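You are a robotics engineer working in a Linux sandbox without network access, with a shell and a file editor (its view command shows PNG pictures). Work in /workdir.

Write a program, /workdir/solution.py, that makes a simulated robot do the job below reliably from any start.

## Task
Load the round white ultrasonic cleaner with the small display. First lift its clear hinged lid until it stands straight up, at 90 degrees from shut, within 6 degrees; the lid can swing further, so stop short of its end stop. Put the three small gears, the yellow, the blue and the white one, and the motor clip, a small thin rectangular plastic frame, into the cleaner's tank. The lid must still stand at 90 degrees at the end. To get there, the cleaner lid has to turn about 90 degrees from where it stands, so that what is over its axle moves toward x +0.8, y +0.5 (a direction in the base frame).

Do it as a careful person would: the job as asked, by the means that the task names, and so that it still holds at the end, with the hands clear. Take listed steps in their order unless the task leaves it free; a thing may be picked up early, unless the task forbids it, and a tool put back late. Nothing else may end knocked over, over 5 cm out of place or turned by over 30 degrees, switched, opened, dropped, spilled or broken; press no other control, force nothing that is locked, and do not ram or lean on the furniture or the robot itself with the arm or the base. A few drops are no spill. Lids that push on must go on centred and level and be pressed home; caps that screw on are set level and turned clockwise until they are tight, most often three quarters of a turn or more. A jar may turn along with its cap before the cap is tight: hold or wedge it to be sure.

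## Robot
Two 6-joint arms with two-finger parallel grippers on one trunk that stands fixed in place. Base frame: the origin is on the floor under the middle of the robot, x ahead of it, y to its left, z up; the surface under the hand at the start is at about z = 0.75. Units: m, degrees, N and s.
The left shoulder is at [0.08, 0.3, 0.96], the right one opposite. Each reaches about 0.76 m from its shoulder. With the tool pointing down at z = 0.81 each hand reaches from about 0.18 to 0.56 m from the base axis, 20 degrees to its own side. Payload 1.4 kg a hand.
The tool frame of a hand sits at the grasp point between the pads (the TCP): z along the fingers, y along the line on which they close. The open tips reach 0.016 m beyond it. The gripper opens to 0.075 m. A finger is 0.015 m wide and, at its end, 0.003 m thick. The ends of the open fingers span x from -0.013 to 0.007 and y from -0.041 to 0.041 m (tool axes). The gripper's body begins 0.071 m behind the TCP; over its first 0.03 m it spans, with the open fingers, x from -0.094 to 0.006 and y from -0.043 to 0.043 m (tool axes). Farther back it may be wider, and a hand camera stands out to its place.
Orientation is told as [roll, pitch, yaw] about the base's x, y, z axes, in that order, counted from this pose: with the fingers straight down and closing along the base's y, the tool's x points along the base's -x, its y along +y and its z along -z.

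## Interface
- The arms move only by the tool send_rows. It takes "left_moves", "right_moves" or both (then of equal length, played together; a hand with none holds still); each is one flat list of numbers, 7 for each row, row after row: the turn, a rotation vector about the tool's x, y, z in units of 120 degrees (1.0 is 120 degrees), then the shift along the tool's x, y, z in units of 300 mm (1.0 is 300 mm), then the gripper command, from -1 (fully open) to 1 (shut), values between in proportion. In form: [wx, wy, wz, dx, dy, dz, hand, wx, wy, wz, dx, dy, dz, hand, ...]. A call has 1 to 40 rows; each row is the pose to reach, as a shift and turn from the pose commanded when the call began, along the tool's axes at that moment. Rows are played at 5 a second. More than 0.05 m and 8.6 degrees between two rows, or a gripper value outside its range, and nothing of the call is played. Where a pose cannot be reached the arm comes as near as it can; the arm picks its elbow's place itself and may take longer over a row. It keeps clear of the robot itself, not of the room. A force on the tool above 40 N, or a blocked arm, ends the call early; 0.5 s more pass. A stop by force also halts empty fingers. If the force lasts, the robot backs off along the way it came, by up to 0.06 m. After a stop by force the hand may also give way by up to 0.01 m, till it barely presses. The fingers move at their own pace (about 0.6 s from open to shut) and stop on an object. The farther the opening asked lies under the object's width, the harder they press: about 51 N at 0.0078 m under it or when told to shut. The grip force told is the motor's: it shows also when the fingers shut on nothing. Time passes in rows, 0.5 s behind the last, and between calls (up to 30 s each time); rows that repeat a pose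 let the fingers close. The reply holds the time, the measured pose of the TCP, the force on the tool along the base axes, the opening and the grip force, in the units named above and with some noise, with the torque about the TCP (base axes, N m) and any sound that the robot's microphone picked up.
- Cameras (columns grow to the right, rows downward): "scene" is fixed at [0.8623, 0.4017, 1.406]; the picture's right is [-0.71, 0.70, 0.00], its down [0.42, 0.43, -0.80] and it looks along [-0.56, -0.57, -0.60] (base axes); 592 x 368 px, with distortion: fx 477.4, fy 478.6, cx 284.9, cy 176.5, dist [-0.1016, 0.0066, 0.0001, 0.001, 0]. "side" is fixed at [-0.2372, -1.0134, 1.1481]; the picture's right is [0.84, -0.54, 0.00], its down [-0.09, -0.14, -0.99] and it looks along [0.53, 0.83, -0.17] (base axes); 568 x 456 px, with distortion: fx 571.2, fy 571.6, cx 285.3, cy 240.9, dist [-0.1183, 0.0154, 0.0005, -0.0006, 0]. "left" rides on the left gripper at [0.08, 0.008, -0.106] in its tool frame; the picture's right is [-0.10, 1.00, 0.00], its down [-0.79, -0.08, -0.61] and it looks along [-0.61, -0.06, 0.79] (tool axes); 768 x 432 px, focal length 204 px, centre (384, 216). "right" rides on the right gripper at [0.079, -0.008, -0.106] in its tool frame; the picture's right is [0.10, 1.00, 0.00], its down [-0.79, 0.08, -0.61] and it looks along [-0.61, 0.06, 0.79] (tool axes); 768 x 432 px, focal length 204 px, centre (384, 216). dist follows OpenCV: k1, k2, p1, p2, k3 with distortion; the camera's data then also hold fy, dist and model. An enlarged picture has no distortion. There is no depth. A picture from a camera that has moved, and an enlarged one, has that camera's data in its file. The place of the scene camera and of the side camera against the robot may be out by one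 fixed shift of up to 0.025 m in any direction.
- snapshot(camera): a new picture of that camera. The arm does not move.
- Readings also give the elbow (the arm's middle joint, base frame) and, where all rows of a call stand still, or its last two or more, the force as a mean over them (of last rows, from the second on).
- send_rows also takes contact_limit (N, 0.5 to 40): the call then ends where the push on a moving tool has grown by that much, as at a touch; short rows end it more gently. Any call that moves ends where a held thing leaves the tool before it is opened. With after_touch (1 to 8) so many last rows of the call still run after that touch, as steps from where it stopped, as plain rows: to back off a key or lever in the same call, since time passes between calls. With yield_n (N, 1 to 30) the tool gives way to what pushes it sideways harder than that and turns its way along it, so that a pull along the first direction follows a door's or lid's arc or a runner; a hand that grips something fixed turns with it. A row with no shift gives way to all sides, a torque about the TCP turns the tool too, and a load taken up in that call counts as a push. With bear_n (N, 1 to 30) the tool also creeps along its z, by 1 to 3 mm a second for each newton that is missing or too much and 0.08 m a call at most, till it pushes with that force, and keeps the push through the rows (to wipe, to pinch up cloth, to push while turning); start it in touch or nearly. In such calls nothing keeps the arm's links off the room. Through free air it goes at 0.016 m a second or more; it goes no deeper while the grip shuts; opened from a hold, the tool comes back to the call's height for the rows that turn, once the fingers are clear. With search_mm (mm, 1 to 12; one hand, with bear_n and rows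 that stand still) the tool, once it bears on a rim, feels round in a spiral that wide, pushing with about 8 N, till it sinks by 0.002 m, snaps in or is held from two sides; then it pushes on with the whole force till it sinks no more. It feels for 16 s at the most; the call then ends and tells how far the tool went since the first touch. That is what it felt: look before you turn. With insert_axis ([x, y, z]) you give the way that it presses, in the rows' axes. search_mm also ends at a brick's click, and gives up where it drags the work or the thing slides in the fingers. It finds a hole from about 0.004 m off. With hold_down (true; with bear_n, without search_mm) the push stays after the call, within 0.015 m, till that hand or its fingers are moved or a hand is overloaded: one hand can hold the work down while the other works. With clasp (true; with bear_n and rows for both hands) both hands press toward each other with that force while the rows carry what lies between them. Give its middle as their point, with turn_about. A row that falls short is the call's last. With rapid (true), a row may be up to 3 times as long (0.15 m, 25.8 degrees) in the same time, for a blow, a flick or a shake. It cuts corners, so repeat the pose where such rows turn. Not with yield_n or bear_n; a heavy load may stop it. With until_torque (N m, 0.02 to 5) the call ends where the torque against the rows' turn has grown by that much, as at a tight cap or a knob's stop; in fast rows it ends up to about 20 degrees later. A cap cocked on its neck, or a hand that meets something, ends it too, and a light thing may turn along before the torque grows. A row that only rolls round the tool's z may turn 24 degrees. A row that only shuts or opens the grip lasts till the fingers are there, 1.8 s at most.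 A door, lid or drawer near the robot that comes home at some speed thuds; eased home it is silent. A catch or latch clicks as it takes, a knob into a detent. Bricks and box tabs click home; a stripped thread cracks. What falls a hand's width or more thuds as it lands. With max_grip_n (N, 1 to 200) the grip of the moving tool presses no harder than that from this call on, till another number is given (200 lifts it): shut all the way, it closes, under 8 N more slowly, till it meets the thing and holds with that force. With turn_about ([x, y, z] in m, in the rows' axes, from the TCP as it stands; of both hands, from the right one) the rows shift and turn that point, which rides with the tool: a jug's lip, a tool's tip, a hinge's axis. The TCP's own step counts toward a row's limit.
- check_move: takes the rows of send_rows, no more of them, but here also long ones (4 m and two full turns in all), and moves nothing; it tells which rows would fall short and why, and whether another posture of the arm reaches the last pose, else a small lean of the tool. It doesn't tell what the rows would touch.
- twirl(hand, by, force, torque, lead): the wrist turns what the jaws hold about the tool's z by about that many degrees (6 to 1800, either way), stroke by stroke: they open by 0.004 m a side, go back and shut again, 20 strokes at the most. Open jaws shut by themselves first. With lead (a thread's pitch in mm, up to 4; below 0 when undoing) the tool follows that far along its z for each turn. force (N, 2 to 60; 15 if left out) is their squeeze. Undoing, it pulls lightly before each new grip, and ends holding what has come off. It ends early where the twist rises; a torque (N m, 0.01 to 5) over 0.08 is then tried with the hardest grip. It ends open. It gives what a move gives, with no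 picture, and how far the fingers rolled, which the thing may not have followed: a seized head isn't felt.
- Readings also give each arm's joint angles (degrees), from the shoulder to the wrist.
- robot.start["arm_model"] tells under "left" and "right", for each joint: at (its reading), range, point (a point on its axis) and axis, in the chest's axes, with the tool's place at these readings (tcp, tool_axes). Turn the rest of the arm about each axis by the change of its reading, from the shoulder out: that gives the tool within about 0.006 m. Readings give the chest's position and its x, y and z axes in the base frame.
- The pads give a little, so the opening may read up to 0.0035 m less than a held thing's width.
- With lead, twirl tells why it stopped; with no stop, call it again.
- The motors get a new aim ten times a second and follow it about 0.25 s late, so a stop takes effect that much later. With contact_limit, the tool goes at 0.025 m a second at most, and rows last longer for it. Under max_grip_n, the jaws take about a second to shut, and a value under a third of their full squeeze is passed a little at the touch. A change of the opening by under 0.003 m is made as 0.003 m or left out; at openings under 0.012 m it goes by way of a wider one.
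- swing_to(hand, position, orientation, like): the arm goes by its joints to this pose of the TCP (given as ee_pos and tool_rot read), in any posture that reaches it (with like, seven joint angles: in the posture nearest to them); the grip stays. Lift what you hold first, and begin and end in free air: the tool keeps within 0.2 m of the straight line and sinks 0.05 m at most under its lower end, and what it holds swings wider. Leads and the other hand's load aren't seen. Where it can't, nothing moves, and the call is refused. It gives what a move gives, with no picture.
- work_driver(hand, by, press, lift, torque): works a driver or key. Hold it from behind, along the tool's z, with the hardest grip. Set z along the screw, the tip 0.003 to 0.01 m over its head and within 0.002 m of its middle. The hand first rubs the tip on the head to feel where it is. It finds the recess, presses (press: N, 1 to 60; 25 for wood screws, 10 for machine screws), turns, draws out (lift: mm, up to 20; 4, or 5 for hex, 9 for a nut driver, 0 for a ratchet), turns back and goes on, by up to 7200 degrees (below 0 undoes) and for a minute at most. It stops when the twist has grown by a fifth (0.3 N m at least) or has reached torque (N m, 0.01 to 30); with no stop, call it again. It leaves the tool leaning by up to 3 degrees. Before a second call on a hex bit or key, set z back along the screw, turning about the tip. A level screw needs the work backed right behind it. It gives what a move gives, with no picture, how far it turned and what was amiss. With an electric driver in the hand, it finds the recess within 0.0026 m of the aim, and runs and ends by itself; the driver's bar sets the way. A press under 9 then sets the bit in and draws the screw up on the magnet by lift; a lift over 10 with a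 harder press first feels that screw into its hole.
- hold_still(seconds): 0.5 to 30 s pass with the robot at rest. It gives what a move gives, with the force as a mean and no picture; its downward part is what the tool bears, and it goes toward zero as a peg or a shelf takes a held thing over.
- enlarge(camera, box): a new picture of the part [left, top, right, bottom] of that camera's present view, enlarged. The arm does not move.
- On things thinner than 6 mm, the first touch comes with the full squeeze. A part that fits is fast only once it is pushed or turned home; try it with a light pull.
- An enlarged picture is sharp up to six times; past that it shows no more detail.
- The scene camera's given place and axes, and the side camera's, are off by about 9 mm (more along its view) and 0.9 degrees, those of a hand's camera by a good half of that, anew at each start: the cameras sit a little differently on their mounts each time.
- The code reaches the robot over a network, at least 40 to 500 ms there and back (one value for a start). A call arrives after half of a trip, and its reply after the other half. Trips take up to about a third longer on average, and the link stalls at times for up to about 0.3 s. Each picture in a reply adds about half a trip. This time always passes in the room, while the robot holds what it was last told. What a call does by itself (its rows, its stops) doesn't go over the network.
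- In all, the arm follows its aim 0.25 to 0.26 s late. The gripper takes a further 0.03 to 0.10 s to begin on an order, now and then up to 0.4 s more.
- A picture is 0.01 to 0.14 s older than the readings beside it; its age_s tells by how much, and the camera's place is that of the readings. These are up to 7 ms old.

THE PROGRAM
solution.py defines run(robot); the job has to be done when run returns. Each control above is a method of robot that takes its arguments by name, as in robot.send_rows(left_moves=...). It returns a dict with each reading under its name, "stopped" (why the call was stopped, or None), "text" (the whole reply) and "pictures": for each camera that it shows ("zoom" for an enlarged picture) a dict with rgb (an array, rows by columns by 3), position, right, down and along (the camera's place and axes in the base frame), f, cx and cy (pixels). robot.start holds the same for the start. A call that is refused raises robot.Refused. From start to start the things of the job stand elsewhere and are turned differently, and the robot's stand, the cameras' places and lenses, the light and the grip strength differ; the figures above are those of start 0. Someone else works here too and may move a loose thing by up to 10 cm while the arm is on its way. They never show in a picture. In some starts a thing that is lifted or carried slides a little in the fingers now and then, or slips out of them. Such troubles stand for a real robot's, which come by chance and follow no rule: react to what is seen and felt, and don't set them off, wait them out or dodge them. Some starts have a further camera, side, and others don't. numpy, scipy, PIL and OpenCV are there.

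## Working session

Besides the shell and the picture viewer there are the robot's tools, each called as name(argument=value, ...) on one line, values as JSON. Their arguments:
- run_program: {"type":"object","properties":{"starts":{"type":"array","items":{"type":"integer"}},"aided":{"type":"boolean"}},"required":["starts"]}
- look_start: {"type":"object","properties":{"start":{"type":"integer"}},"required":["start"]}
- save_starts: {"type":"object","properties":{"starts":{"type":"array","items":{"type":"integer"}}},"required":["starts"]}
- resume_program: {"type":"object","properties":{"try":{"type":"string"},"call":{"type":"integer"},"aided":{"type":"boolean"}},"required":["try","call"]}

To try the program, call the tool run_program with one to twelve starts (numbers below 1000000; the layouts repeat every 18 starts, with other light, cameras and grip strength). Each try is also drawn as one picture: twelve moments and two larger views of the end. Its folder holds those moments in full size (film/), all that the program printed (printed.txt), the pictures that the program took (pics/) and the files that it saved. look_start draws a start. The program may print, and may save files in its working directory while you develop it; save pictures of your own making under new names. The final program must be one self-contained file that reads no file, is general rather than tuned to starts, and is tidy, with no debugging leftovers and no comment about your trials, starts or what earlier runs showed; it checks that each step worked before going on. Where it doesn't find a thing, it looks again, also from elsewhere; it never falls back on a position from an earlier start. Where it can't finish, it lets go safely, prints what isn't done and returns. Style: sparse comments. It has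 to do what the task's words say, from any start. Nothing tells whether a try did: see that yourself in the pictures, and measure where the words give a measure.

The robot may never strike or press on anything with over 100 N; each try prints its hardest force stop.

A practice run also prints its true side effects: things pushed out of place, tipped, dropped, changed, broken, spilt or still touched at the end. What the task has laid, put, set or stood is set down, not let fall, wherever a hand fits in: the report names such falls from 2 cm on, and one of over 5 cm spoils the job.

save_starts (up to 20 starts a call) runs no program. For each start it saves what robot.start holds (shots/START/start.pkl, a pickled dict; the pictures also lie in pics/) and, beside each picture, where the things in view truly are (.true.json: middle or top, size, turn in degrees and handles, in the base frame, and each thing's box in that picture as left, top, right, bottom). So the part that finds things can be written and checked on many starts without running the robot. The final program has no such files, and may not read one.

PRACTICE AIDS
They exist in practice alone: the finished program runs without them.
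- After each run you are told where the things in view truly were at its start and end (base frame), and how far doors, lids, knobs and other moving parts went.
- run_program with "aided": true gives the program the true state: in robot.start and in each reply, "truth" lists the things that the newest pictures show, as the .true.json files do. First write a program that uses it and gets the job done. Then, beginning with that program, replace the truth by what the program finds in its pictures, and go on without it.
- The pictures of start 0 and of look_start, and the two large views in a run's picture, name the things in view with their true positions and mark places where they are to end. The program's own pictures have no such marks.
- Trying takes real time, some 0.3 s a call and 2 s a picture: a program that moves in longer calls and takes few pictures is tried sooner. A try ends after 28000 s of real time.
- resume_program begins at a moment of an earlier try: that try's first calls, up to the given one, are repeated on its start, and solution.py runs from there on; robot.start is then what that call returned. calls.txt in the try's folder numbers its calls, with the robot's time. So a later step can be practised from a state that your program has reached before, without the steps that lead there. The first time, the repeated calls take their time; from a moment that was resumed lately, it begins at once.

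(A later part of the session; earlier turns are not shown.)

View /workdir/v/scene0.png

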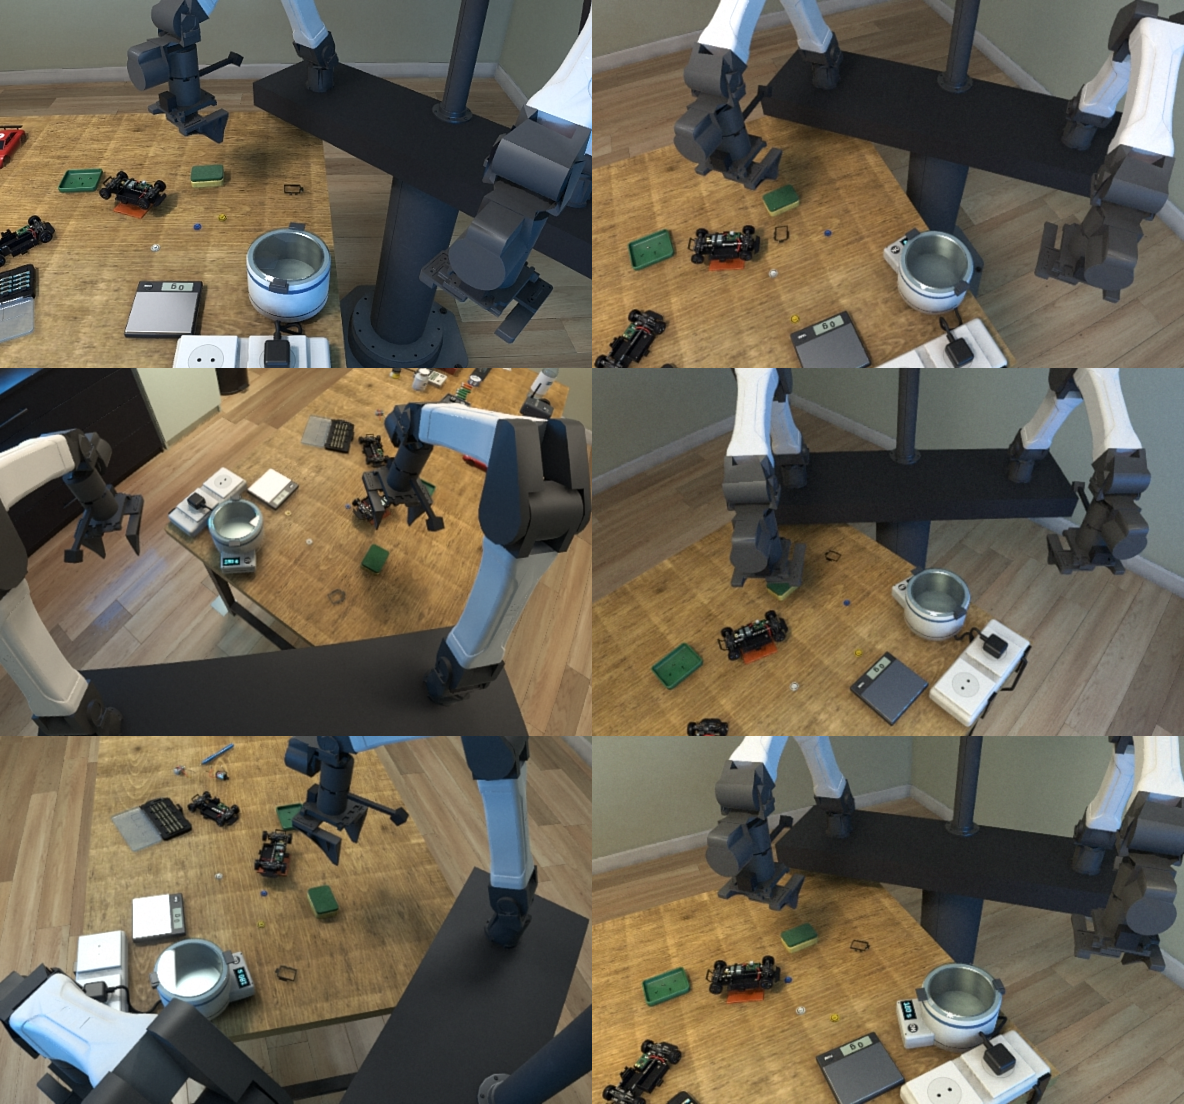

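View /workdir/v/scene1.png

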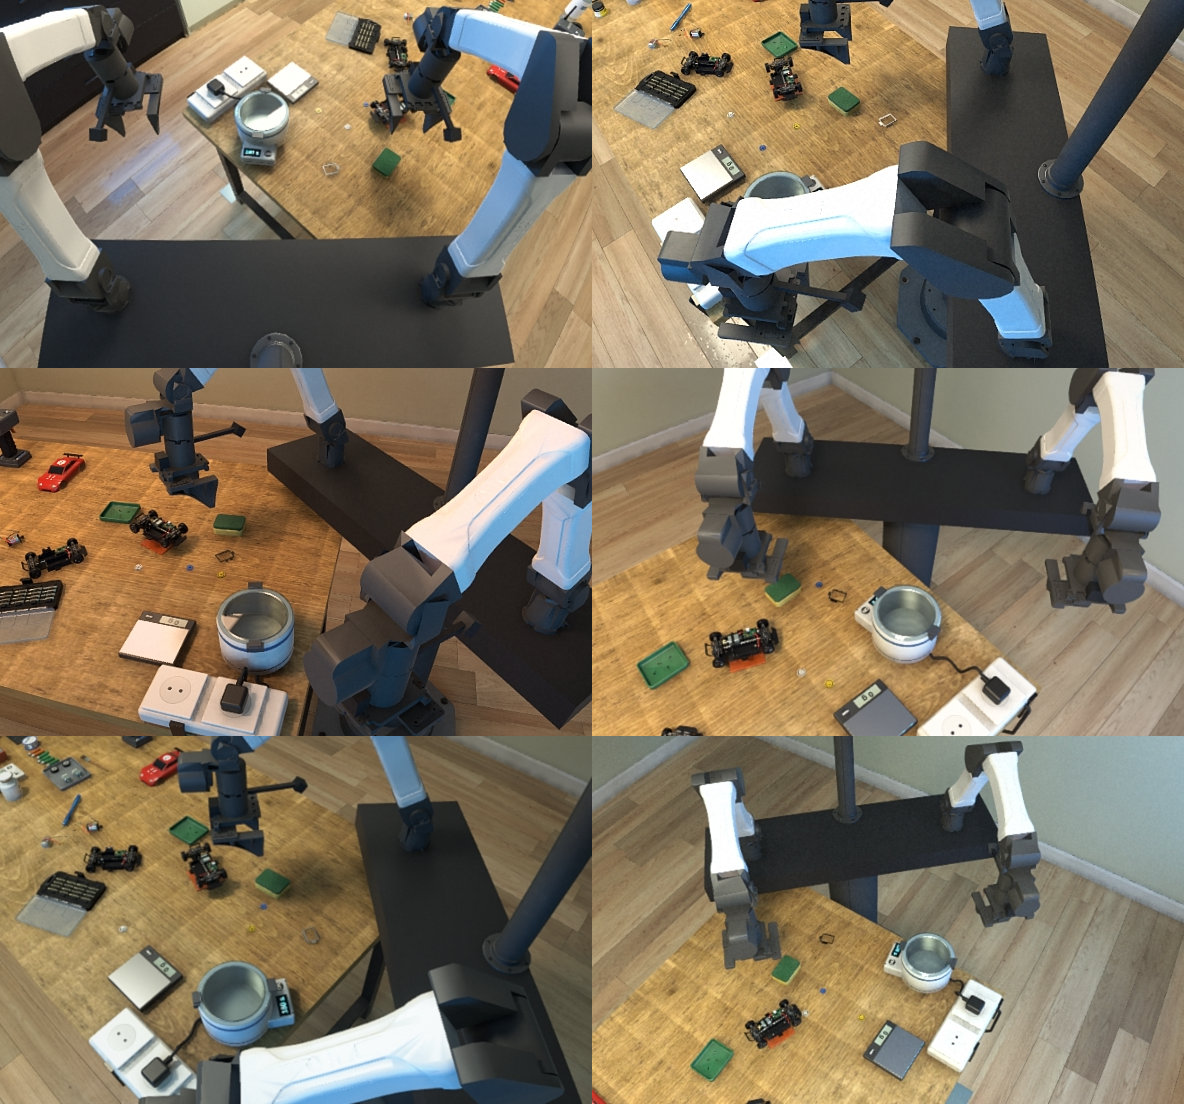

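View /workdir/v/scene2.png

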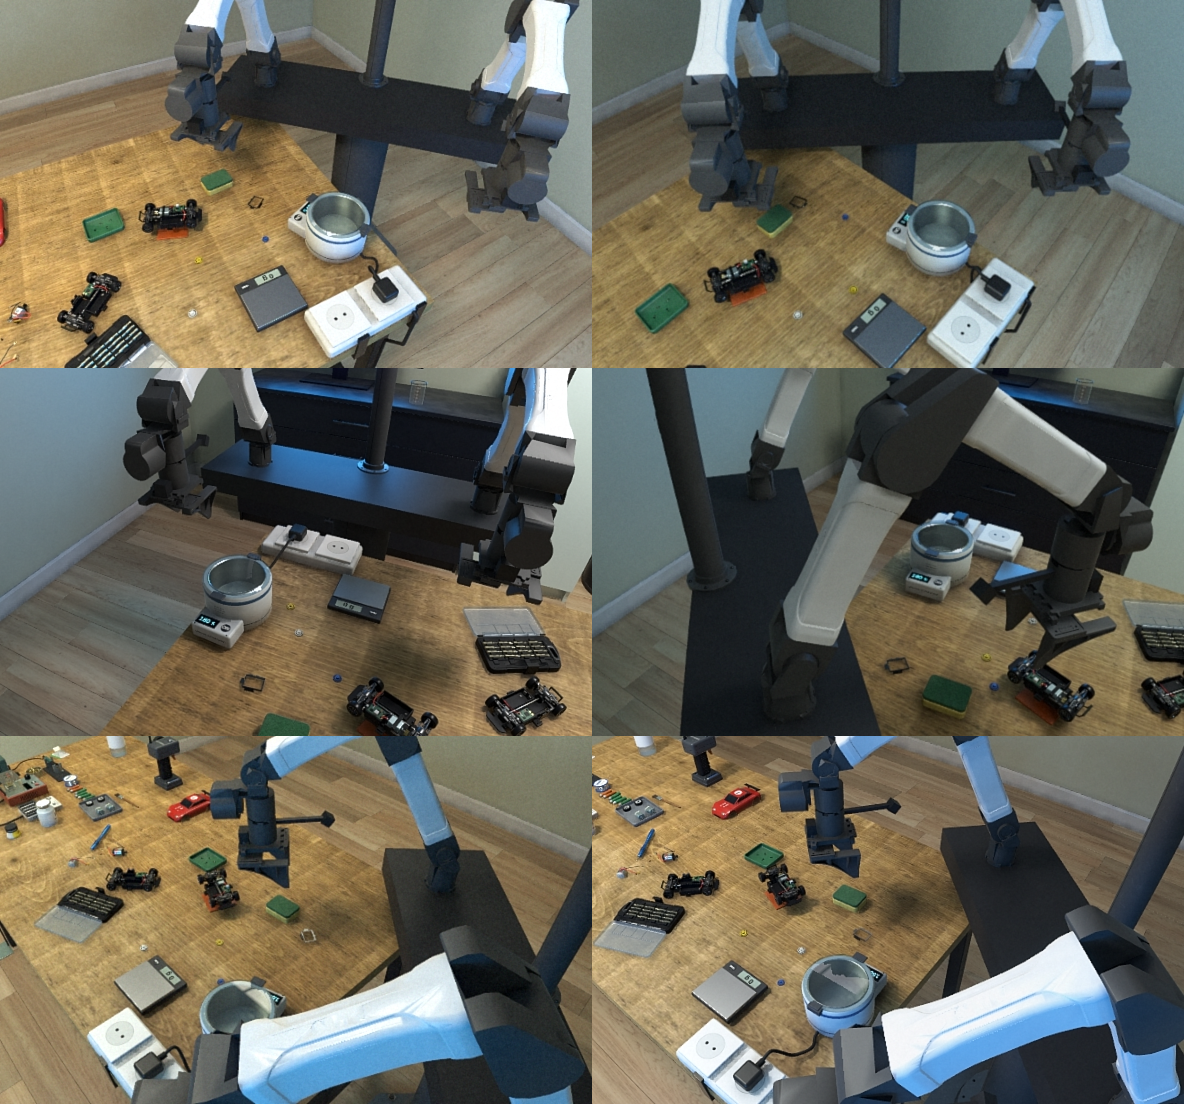

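```bash
cd /workdir; cat > solution.py <<'E'
import numpy as np, json
def run(robot):
    s=robot.start
    print([ (k) for k in s])
    print(s.get('truth'))
    for cam,box in [('scene',[235,205,345,335]),('side',[265,255,355,340]),('right',[530,165,740,335]),('left',[100,160,290,305]),('right',[515,25,595,100]),('right',[405,185,470,275]),('scene',[140,175,310,260]),('right',[200,170,530,430])]:
        r=robot.enlarge(camera=cam,box=box)
        print(r['text'])
        p=r['pictures']['zoom']
        print({k:(v if k!='rgb' else v.shape) for k,v in p.items()})
    r=robot.snapshot(camera='right'); print(r['text'], list(r['pictures']))
    r=robot.send_rows(right_moves=[0,0,0,0,0,-0.1,-1]*2); print(r['text'], list(r['pictures']))
    r=robot.check_move(right_moves=[0,0,0,-2,0,-0.1,-1]); print(r)
    print(dir(robot))
E
```

```text
(no output)
```

run_program(starts=[0], aided=true)

```text
start 0: the program ran to its end; ended at 6 s after 11 calls; force stops 0; side effects: none; picture: runs/002_start0/film.png
truly, at the start (base frame, m): cleaner lid middle [0.499, 0.027, 0.845], turned to -0.0 degrees (shut 0.0, open 105.0); spur gear middle [0.462, -0.197, 0.753], turned -39.0 degrees; ultrasonic cleaner middle [0.486, 0.019, 0.796], turned -57.0 degrees; spur gear middle [0.513, -0.211, 0.753], turned 167.0 degrees; spur gear middle [0.603, -0.221, 0.753], turned 25.0 degrees; motor clip middle [0.301, -0.156, 0.753], turned -137.0 degrees; sponge middle [0.407, -0.315, 0.762]; running chassis front left wheel middle [0.515, -0.327, 0.79], turned to 0.0 degrees (shut 0.0, open 360.0); running chassis middle [0.562, -0.357, 0.791], turned 25.0 degrees; running chassis front right wheel middle [0.569, -0.302, 0.79], turned to 0.0 degrees (shut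 0.0, open 360.0); running chassis drive gear middle [0.573, -0.377, 0.791], turned to 0.0 degrees (shut 0.0, open 360.0); pit stand middle [0.562, -0.357, 0.765], turned 25.0 degrees; running chassis rear left wheel middle [0.555, -0.412, 0.79], turned to 0.0 degrees (shut 0.0, open 360.0); running chassis rear right wheel middle [0.609, -0.387, 0.79], turned to 0.0 degrees (shut 0.0, open 360.0); cleaner start button middle [0.444, -0.037, 0.784], slid to -0.0 (shut 0.0, open 0.002); ultrasonic cleaner cord middle [0.566, 0.089, 0.777]
truly, at the end (base frame, m): cleaner lid middle [0.499, 0.027, 0.845], turned to -0.0 degrees (shut 0.0, open 105.0); spur gear middle [0.462, -0.197, 0.753], turned -39.0 degrees; ultrasonic cleaner middle [0.486, 0.019, 0.796], turned -57.0 degrees; spur gear middle [0.513, -0.211, 0.753], turned 167.0 degrees; spur gear middle [0.603, -0.221, 0.753], turned 25.0 degrees; motor clip middle [0.301, -0.156, 0.753], turned -137.0 degrees; sponge middle [0.407, -0.315, 0.762]; running chassis front left wheel middle [0.515, -0.327, 0.79], turned to 0.0 degrees (shut 0.0, open 360.0); car power switch middle [0.538, -0.35, 0.8], slid to 0.0 (shut 0.0, open 0.008); running chassis middle [0.562, -0.357, 0.791], turned 25.0 degrees; running chassis front right wheel middle [0.569, -0.302, 0.79], turned to 0.0 degrees (shut 0.0, open 360.0); running chassis drive gear middle [0.573, -0.377, 0.791], turned to 0.0 degrees (shut 0.0, open 360.0); running chassis rear left wheel middle [0.555, -0.412, 0.79], turned to 0.0 degrees (shut 0.0, open 360.0); pit stand middle [0.562, -0.357, 0.765], turned 25.0 degrees; running chassis rear right wheel middle [0.609, -0.387, 0.79], turned to 0.0 degrees (shut 0.0, open 360.0); ultrasonic cleaner cord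 middle [0.566, 0.089, 0.777]
truly, parts that move: cleaner lid turns from 0 (shut) to 105 (open) degrees: -0 at the start, -0 to -0 on the way, -0 at the end; running chassis front left wheel turns from 0 (shut) to 360 (open) degrees: 0 at the start, 0 to 0 on the way, 0 at the end; running chassis front right wheel turns from 0 (shut) to 360 (open) degrees: 0 at the start, 0 to 0 on the way, 0 at the end; running chassis drive gear turns from 0 (shut) to 360 (open) degrees: 0 at the start, 0 to 0 on the way, 0 at the end; running chassis rear left wheel turns from 0 (shut) to 360 (open) degrees: 0 at the start, 0 to 0 on the way, 0 at the end; running chassis rear right wheel turns from 0 (shut) to 360 (open) degrees: 0 at the start, 0 to 0 on the way, 0 at the end; cleaner start button slides from 0 (shut) to 2 (open) mm: -0 at the start, -0 to -0 on the way, -0 at the end; running chassis right steering knuckle turns from -20 (shut) to 20 (open) degrees: 0 at the start, 0 to 0 on the way, 0 at the end
016, 0.016, 0.007], 'yaw': 25.0, 'tilt': 0, 'foot_top_z': [0.75, 0.757]}, {'name': 'motor clip', 'centre': [0.301, -0.156, 0.753], 'size': [0.032, 0.041, 0.006], 'yaw': -137.0, 'tilt': 0, 'foot_top_z': [0.75, 0.756]}, {'name': 'sponge', 'centre': [0.407, -0.315, 0.762], 'corners': [[0.446, -0.319, 0.76], [0.396, -0.277, 0.76], [0.367, -0.31, 0.753], [0.417, -0.353, 0.76]], 'top_z': 0.775}, {'name': 'running chassis front left wheel', 'centre': [0.515, -0.327, 0.79], 'moves': 'turns', 'axis': [-0.91, -0.42, 0.0], 'pivot': [0.515, -0.327, 0.79], 'now': 0.0, 'shut_open': [0.0, 360.0]}, {'name': 'car power switch', 'centre': [0.538, -0.35, 0.8], 'handles': [[0.538, -0.35, 0.8]], 'moves': 'slides', 'axis': [0.91, 0.42, 0.0], 'now': 0.0, 'shut_open': [0.0, 0.008]}, {'name':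 'running chassis', 'centre': [0.562, -0.357, 0.791], 'size': [0.07, 0.139, 0.021], 'yaw': 25.0, 'tilt': 0, 'foot_top_z': [0.78, 0.801]}, {'name': 'running chassis front right wheel', 'centre': [0.569, -0.302, 0.79], 'moves': 'turns', 'axis': [-0.91, -0.42, 0.0], 'pivot': [0.569, -0.302, 0.79], 'now': 0.0, 'shut_open': [0.0, 360.0]}, {'name': 'running chassis drive gear', 'centre': [0.573, -0.377, 0.791], 'moves': 'turns', 'axis': [-0.42, 0.91, 0.0], 'pivot': [0.576, -0.385, 0.791], 'now': 0.0, 'shut_open': [0.0, 360.0]}, {'name': 'running chassis rear left wheel', 'centre': [0.555, -0.412, 0.79], 'moves': 'turns', 'axis': [-0.91, -0.42, 0.0], 'pivot': [0.555, -0.412, 0.79], 'now': 0.0, 'shut_open': [0.0, 360.0]}, {'name': 'pit stand', 'centre': [0.562, -0.357, 0.765], 'size': [0.07, 0.07, 0.03], 'yaw': 25.0, 'tilt': 0, 'foot_top_z': [0.75, 0.78]}, {'name': 'running chassis rear right wheel', 'centre': [0.609, -0.387, 0.79], 'moves': 'turns', 'axis': [-0.91, -0.42, 0.0], 'pivot': [0.609, -0.387, 0.79], 'now': 0.0, 'shut_open': [0.0, 360.0]}, {'name': 'ultrasonic cleaner cord', 'centre': [0.566, 0.089, 0.777], 'corners': [[0.597, 0.102, 0.804], [0.597, 0.102, 0.804], [0.539, 0.089, 0.756], [0.56, 0.066, 0.769]], 'top_z': 0.813}], 'pictures': {}}
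['Refused', '__class__', '__delattr__', '__dict__', '__dir__', '__doc__', '__eq__', '__firstlineno__', '__format__', '__ge__', '__getattr__', '__getattribute__', '__getstate__', '__gt__', '__hash__', '__init__', '__init_subclass__', '__le__', '__lt__', '__module__', '__ne__', '__new__', '__reduce__', '__reduce_ex__', '__repr__', '__setattr__', '__sizeof__', '__static_attributes__', '__str__', '__subclasshook__', '__weakref__', '_answer', '_n', 'start']
```

```bash
cd /workdir; ls runs/* runs/002_start0/*; cut -c1-400 runs/002_start0/printed.txt | head -120; cat runs/002_start0/calls.txt
```

```text
runs/002_start0/calls.txt
runs/002_start0/film.png
runs/002_start0/printed.txt
runs/002_start0/solution.py

runs/002_start0:
calls.txt
film
film.png
pics
printed.txt
solution.py

runs/002_start0/film:
00_0s.png
01_0s.png
02_0s.png
03_6s.png
04_6s.png
05_6s.png
06_6s.png
07_6s.png
08_6s.png
09_6s.png
10_6s.png
11_6s.png

runs/002_start0/pics:
000_left.json
000_left.png
000_right.json
000_right.png
000_scene.json
000_scene.png
000_side.json
000_side.png
001_zoom.json
001_zoom.png
002_zoom.json
002_zoom.png
003_zoom.json
003_zoom.png
004_zoom.json
004_zoom.png
005_zoom.json
005_zoom.png
006_zoom.json
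006_zoom.png
007_zoom.json
007_zoom.png
008_zoom.json
008_zoom.png
009_right.json
009_right.png
['stopped', 'text', 'clock', 'left_ee_pos', 'left_tool_rot', 'left_ft_force', 'left_wrist_torque', 'left_grip_width', 'left_grip_force', 'left_joint angles', 'left_elbow', 'right_ee_pos', 'right_tool_rot', 'right_ft_force', 'right_wrist_torque', 'right_grip_width', 'right_grip_force', 'right_joint angles', 'right_elbow', 'chest position', 'chest axes', 'truth', 'pictures', 'arm_model']
[{'name': 'cleaner lid', 'centre': [0.499, 0.027, 0.845], 'handles': [[0.44, -0.011, 0.84]], 'moves': 'turns', 'axis': [-0.54, 0.84, 0.0], 'pivot': [0.557, 0.064, 0.847], 'now': -0.0, 'shut_open': [0.0, 105.0]}, {'name': 'spur gear', 'centre': [0.462, -0.197, 0.753], 'size': [0.018, 0.018, 0.007], 'yaw': -39.0, 'tilt': 0, 'foot_top_z': [0.75, 0.757]}, {'name': 'ultrasonic cleaner', 'centre': [0.48
2.83 times; it has an f, cx and cy of its own
{'position': array([0.8623, 0.4017, 1.406 ]), 'right': array([-0.7123,  0.7019,  0.    ]), 'down': array([ 0.4232,  0.4295, -0.7977]), 'along': array([-0.5599, -0.5682, -0.603 ]), 'f': 1352.3, 'cx': 281.4, 'cy': -80.5, 'age_s': 0.127, 'rgb': (373, 592, 3)}
5.30 times; it has an f, cx and cy of its own
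{'position': array([-0.2372, -1.0134,  1.1481]), 'right': array([ 0.8448, -0.5351,  0.    ]), 'down': array([-0.0883, -0.1394, -0.9863]), 'along': array([ 0.5278,  0.8332, -0.165 ]), 'f': 3029.0, 'cx': 152.1, 'cy': -75.1, 'age_s': 0.126, 'rgb': (453, 568, 3)}
2.54 times; it has an f, cx and cy of its own
{'position': array([ 0.3174, -0.3098,  0.9905]), 'right': array([-0.0957,  0.9954, -0.0093]), 'down': array([0.7875, 0.0815, 0.6108]), 'along': array([ 0.6087,  0.0512, -0.7917]), 'f': 517.4, 'cx': -207.8, 'cy': 129.6, 'age_s': 0.136, 'rgb': (432, 768, 3)}
2.98 times; it has an f, cx and cy of its own
{'position': array([0.3171, 0.3082, 0.9911]), 'right': array([0.1055, 0.9944, 0.0061]), 'down': array([ 0.7867, -0.0871,  0.6112]), 'along': array([ 0.6083, -0.0597, -0.7914]), 'f': 606.6, 'cx': 947.1, 'cy': 166.8, 'age_s': 0.131, 'rgb': (432, 768, 3)}
5.76 times; it has an f, cx and cy of its own
{'position': array([ 0.3174, -0.3098,  0.9905]), 'right': array([-0.0957,  0.9954, -0.0093]), 'down': array([0.7875, 0.0815, 0.6108]), 'along': array([ 0.6087,  0.0512, -0.7917]), 'f': 1172.8, 'cx': -601.0, 'cy': 1100.2, 'age_s': 0.113, 'rgb': (432, 768, 3)}
4.80 times; it has an f, cx and cy of its own
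{'position': array([ 0.3174, -0.3098,  0.9905]), 'right': array([-0.0957,  0.9954, -0.0093]), 'down': array([0.7875, 0.0815, 0.6108]), 'along': array([ 0.6087,  0.0512, -0.7917]), 'f': 977.3, 'cx': 127.2, 'cy': 148.8, 'age_s': 0.133, 'rgb': (432, 768, 3)}
3.44 times; it has an f, cx and cy of its own
{'position': array([0.8623, 0.4017, 1.406 ]), 'right': array([-0.7123,  0.7019,  0.    ]), 'down': array([ 0.4232,  0.4295, -0.7977]), 'along': array([-0.5599, -0.5682, -0.603 ]), 'f': 1642.1, 'cx': 505.4, 'cy': 44.0, 'age_s': 0.129, 'rgb': (373, 592, 3)}
1.66 times; it has an f, cx and cy of its own
{'position': array([ 0.3174, -0.3098,  0.9905]), 'right': array([-0.0957,  0.9954, -0.0093]), 'down': array([0.7875, 0.0815, 0.6108]), 'along': array([ 0.6087,  0.0512, -0.7917]), 'f': 338.3, 'cx': 415.6, 'cy': 76.4, 'age_s': 0.114, 'rgb': (432, 768, 3)}
taken ['right']
clock: 5.7
left_ee_pos: [0.3967, 0.3006, 0.8854]
left_tool_rot: [0.4, 0.0, -0.4]
left_ft_force: [0.1, 0.4, -0.3]
left_wrist_torque: [0.01, 0.0, -0.02]
left_grip_width: 0.0749
left_grip_force: 0.1
left_joint angles: [0.2, 26.7, 0.0, 93.3, 60.1, 90.4, -0.3]
left_elbow: [0.1981, 0.3001, 1.196]
right_ee_pos: [0.3952, -0.3033, 0.9088]
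right_tool_rot: [-0.5, 1.0, -0.1]
right_ft_force: [-0.1, 0.3, -1.7]
right_wrist_torque: [-0.01, -0.01, -0.01]
right_grip_width: 0.0749
right_grip_force: 0.1
right_joint angles: [-0.3, 26.0, 0.0, 89.0, 66.0, 90.5, -0.2]
right_elbow: [0.1959, -0.3009, 1.1969]
right joints allow a turn about the tool's z of: [120.0, -120.0]
chest position: [0.0001, -0.0, 0.96]
chest axes: [[1.0, 0.0, 0.0], [0.0, 1.0, 0.0], [0.0, 0.0, 1.0]] []
{'stopped': None, 'text': 'right hand would fall short: row 1 (row 1: joint 4 at its end (1 is at the shoulder); short by 0.497 m and 0.0 degrees; no clear posture reaches the last pose from here)', 'right hand would fall short': 'row 1 (row 1: joint 4 at its end (1 is at the shoulder); short by 0.497 m and 0.0 degrees; no clear posture reaches the last pose from here)', 'truth': [{'name': 'cleane
['Refused', '__class__', '__delattr__', '__dict__', '__dir__', '__doc__', '__eq__', '__firstlineno__', '__format__', '__ge__', '__getattr__', '__getattribute__', '__getstate__', '__gt__', '__hash__', '__init__', '__init_subclass__', '__le__', '__lt__', '__module__', '__ne__', '__new__', '__reduce__', '__reduce_ex__', '__repr__', '__setattr__', '__sizeof__', '__static_attributes__', '__str__', '__s
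1 0.2 s enlarge
2 0.7 s enlarge
3 1.2 s enlarge
4 1.8 s enlarge
5 2.2 s enlarge
6 2.8 s enlarge
7 3.2 s enlarge
8 3.7 s enlarge
9 4.3 s snapshot
10 5.7 s send_rows
11 6.1 s check_move
```

```bash
cd /workdir; cat > mont.py <<'E'
import sys
from PIL import Image, ImageDraw
def mont(files,out,cols=2,scale=1.0,label=True):
    ims=[Image.open(f).convert('RGB') for f in files]
    if scale!=1: ims=[i.resize((int(i.width*scale),int(i.height*scale)),Image.LANCZOS) for i in ims]
    w=max(i.width for i in ims);h=max(i.height for i in ims)
    rows=(len(ims)+cols-1)//cols
    W=Image.new('RGB',(w*cols,h*rows))
    for k,i in enumerate(ims):
        if label: ImageDraw.Draw(i).text((3,3),'/'.join(files[k].split('/')[-3:]),fill=(255,255,0))
        W.paste(i,(w*(k%cols),h*(k//cols)))
    W.save(out)
if __name__=='__main__':
    mont(sys.argv[4:],sys.argv[1],int(sys.argv[2]),float(sys.argv[3]))
E
python3 mont.py v/m.png 2 1 runs/002_start0/pics/00[1-8]_zoom.png
```

```text
(no output)
```

View /workdir/v/m.png

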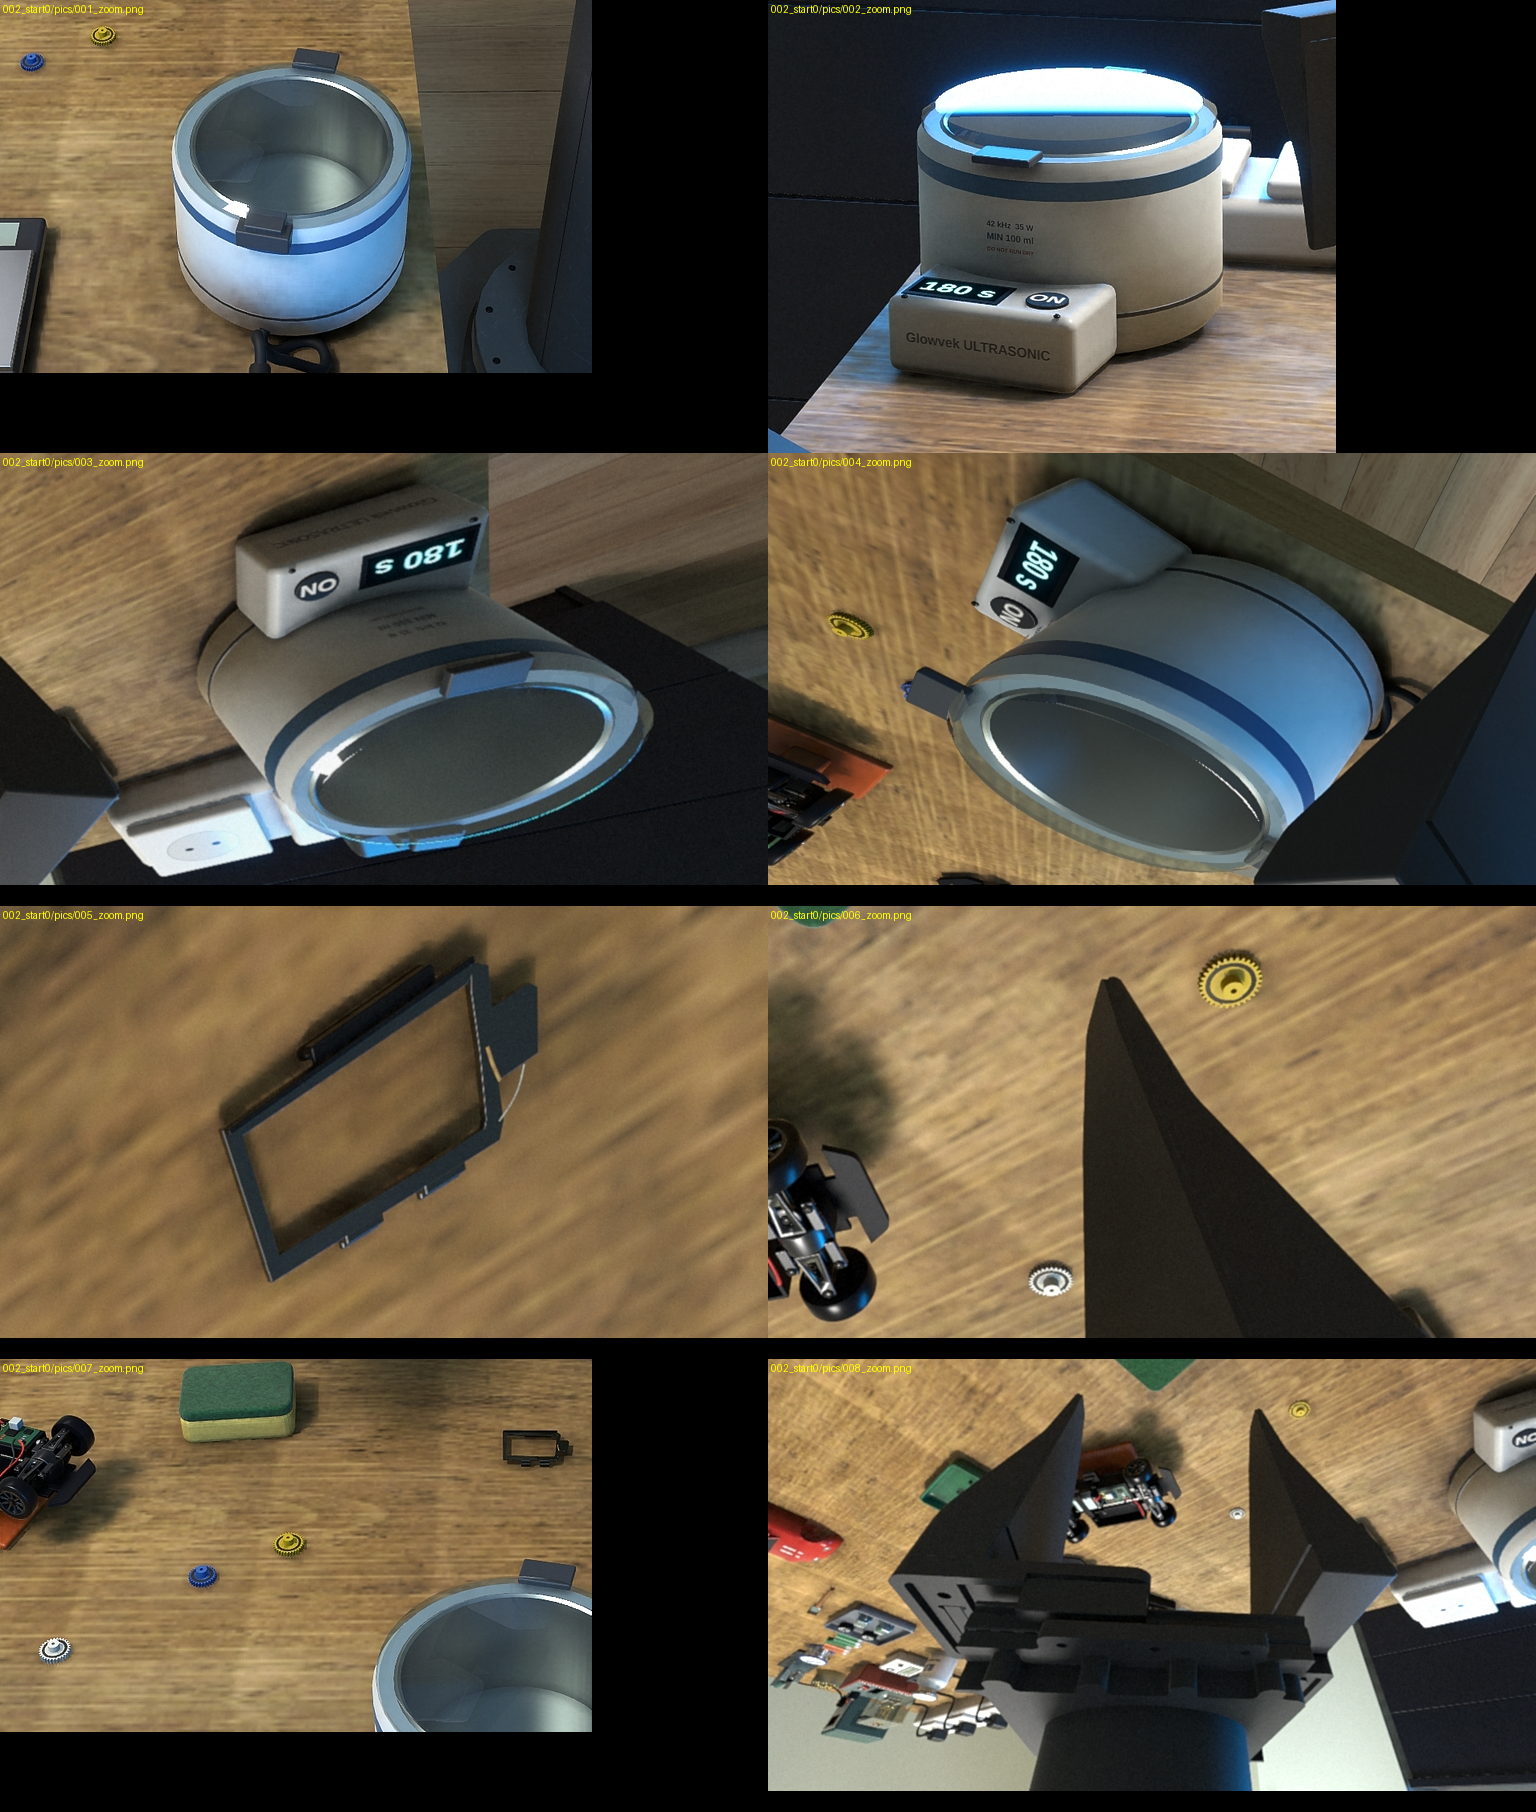

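```bash
cd /workdir; cat > base.py <<'E'
import numpy as np, cv2, pickle, json
from scipy.spatial.transform import Rotation as Rot
R0=np.diag([-1.,1,-1])
def rpy2R(a): return Rot.from_euler('xyz',a,degrees=True).as_matrix()@R0
def R2rpy(R): return Rot.from_matrix(R@R0).as_euler('xyz',degrees=True)
def rv(v): return cv2.Rodrigues(np.asarray(v,float))[0]
def logR(R): return Rot.from_matrix(R).as_rotvec()
def toolR(yaw,tilt=0,roll=0): return rpy2R([roll,-tilt,yaw])
class Kin:
    def __init__(s,m,chest):
        k=[0,1,3,4,5,6]
        s.q0=np.radians(np.array(m['at'])[k]); s.lim=np.radians(np.array(m['range'])[k])
        s.pt=np.array(m['point'])[k]+chest; ax=np.array(m['axis'])[k]; s.ax=ax/np.linalg.norm(ax,axis=1)[:,None]
        s.p0=np.array(m['tcp'])+chest; u,_,v=np.linalg.svd(np.array(m['tool_axes']).T); s.R0=u@v
    def fk(s,q,full=False):
        R=np.eye(3);t=np.zeros(3);P=[];A=[]
        for i in range(6):
            P.append(R@s.pt[i]+t);A.append(R@s.ax[i])
            Q=rv(s.ax[i]*(q[i]-s.q0[i])); t=t+R@(s.pt[i]-Q@s.pt[i]); R=R@Q
        p=R@s.p0+t
        if full: return p,R@s.R0,np.array(P),np.array(A)
        return p,R@s.R0
    def ik(s,p,R,q=None):
        q=(s.q0 if q is None else q).copy()
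        for it in range(60):
            pc,Rc,P,A=s.fk(q,True)
            e=np.r_[p-pc,0.2*logR(R@Rc.T)]
            if np.abs(e).max()<1e-4: return q,0.
            J=np.r_[np.cross(A,pc-P).T,0.2*A.T]
            d=np.linalg.solve(J.T@J+1e-4*np.eye(6),J.T@e); d*=min(1,0.4/np.abs(d).max())
            lo=s.lim[:,0].copy(); lo[2]=np.radians(16)
            q=np.clip(q+d,lo,s.lim[:,1])
        return q,np.linalg.norm(e)
class Arm:
    def __init__(s,robot,side):
        s.robot=robot;s.side=side;s.last=robot.start;s.grip=-1
        s.kin=Kin(robot.start['arm_model'][side],np.array(robot.start['chest position'])) if 'arm_model' in robot.start else None
        s.cp,s.cR=s.pose()
    def pose(s): return np.array(s.last[s.side+'_ee_pos']),rpy2R(s.last[s.side+'_tool_rot'])
    def q(s): return np.radians(np.array(s.last[s.side+'_joint angles'])[[0,1,3,4,5,6]])
    def rows(s,poses,grip=None,**kw):
        if grip is not None: s.grip=grip
        for i in range(0,len(poses),40):
            m=[]
            for p,R in poses[i:i+40]:
                m+=list(np.degrees(logR(s.cR.T@R))/120)+list(s.cR.T@(p-s.cp)/0.3)+[s.grip]
            s.last=s.robot.send_rows(**{s.side+'_moves':[float(x) for x in m]},**kw)
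            s.cp,s.cR=poses[i:i+40][-1]
            if s.last['stopped']: print('STOP',s.last['stopped']); break
        return s.last
    def line(s,p,R,step=0.03,turn=6,hold=0,**kw):
        p=np.array(p,float);w=logR(s.cR.T@R)
        n=int(max(1,np.ceil(np.linalg.norm(p-s.cp)/step),np.ceil(np.degrees(np.linalg.norm(w))/turn)))
        return s.rows([(s.cp+(p-s.cp)*k/n,s.cR@rv(w*k/n)) for k in range(1,n+1)]+[(p,R)]*hold,**kw)
    def show(s,tag=''):
        p,R=s.pose();l=s.last;h=s.side
        print(tag,'t',l['clock'],'p',p,'err',np.round((p-s.cp)*1000,1),'rerr',np.round(np.degrees(logR(R@s.cR.T)),1),'F',l[h+'_ft_force'],'w',l[h+'_grip_width'],'q',l[h+'_joint angles'])
E
cat > ex1.py <<'E'
def run(robot):
    a=Arm(robot,'right'); log=[]
    def snap(tag):
        r=robot.snapshot(camera='right'); a.last=r; a.show(tag)
        log.append(dict(pic=r['pictures']['right'],q=a.q(),pose=a.pose(),cmd=(a.cp,a.cR),truth=r.get('truth')))
    snap('s')
    for p,y,t in [([.40,-.25,.90],0,0),([.40,-.20,.90],0,0),([.45,-.20,.90],0,0),([.45,-.20,.85],0,0),([.45,-.20,.80],0,0),([.40,-.20,.80],0,0),([.40,-.20,.85],0,0),
                  ([.40,-.20,.87],40,0),([.40,-.20,.87],80,0),([.40,-.20,.87],40,0),([.40,-.20,.87],0,0),([.40,-.20,.87],-40,0),([.40,-.20,.87],-80,0),([.40,-.20,.87],0,0),
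                  ([.40,-.20,.90],0,-25),([.45,-.20,.87],0,20),([.55,-.20,.87],15,20),([.62,-.20,.85],10,35),([.70,-.20,.85],10,48),([.55,-.12,.90],20,20),([.45,-.10,.93],25,0),([.35,-.12,.90],30,0),([.30,-.18,.85],25,0),([.30,-.18,.80],25,0),([.40,-.30,.885],0,0)]:
        a.line(p,toolR(y,t),hold=2); snap(str((p,y,t)))
    pickle.dump(dict(log=log,start={k:v for k,v in robot.start.items()}),open('log.pkl','wb'))
E
cat base.py ex1.py > solution.py
```

```text
(no output)
```

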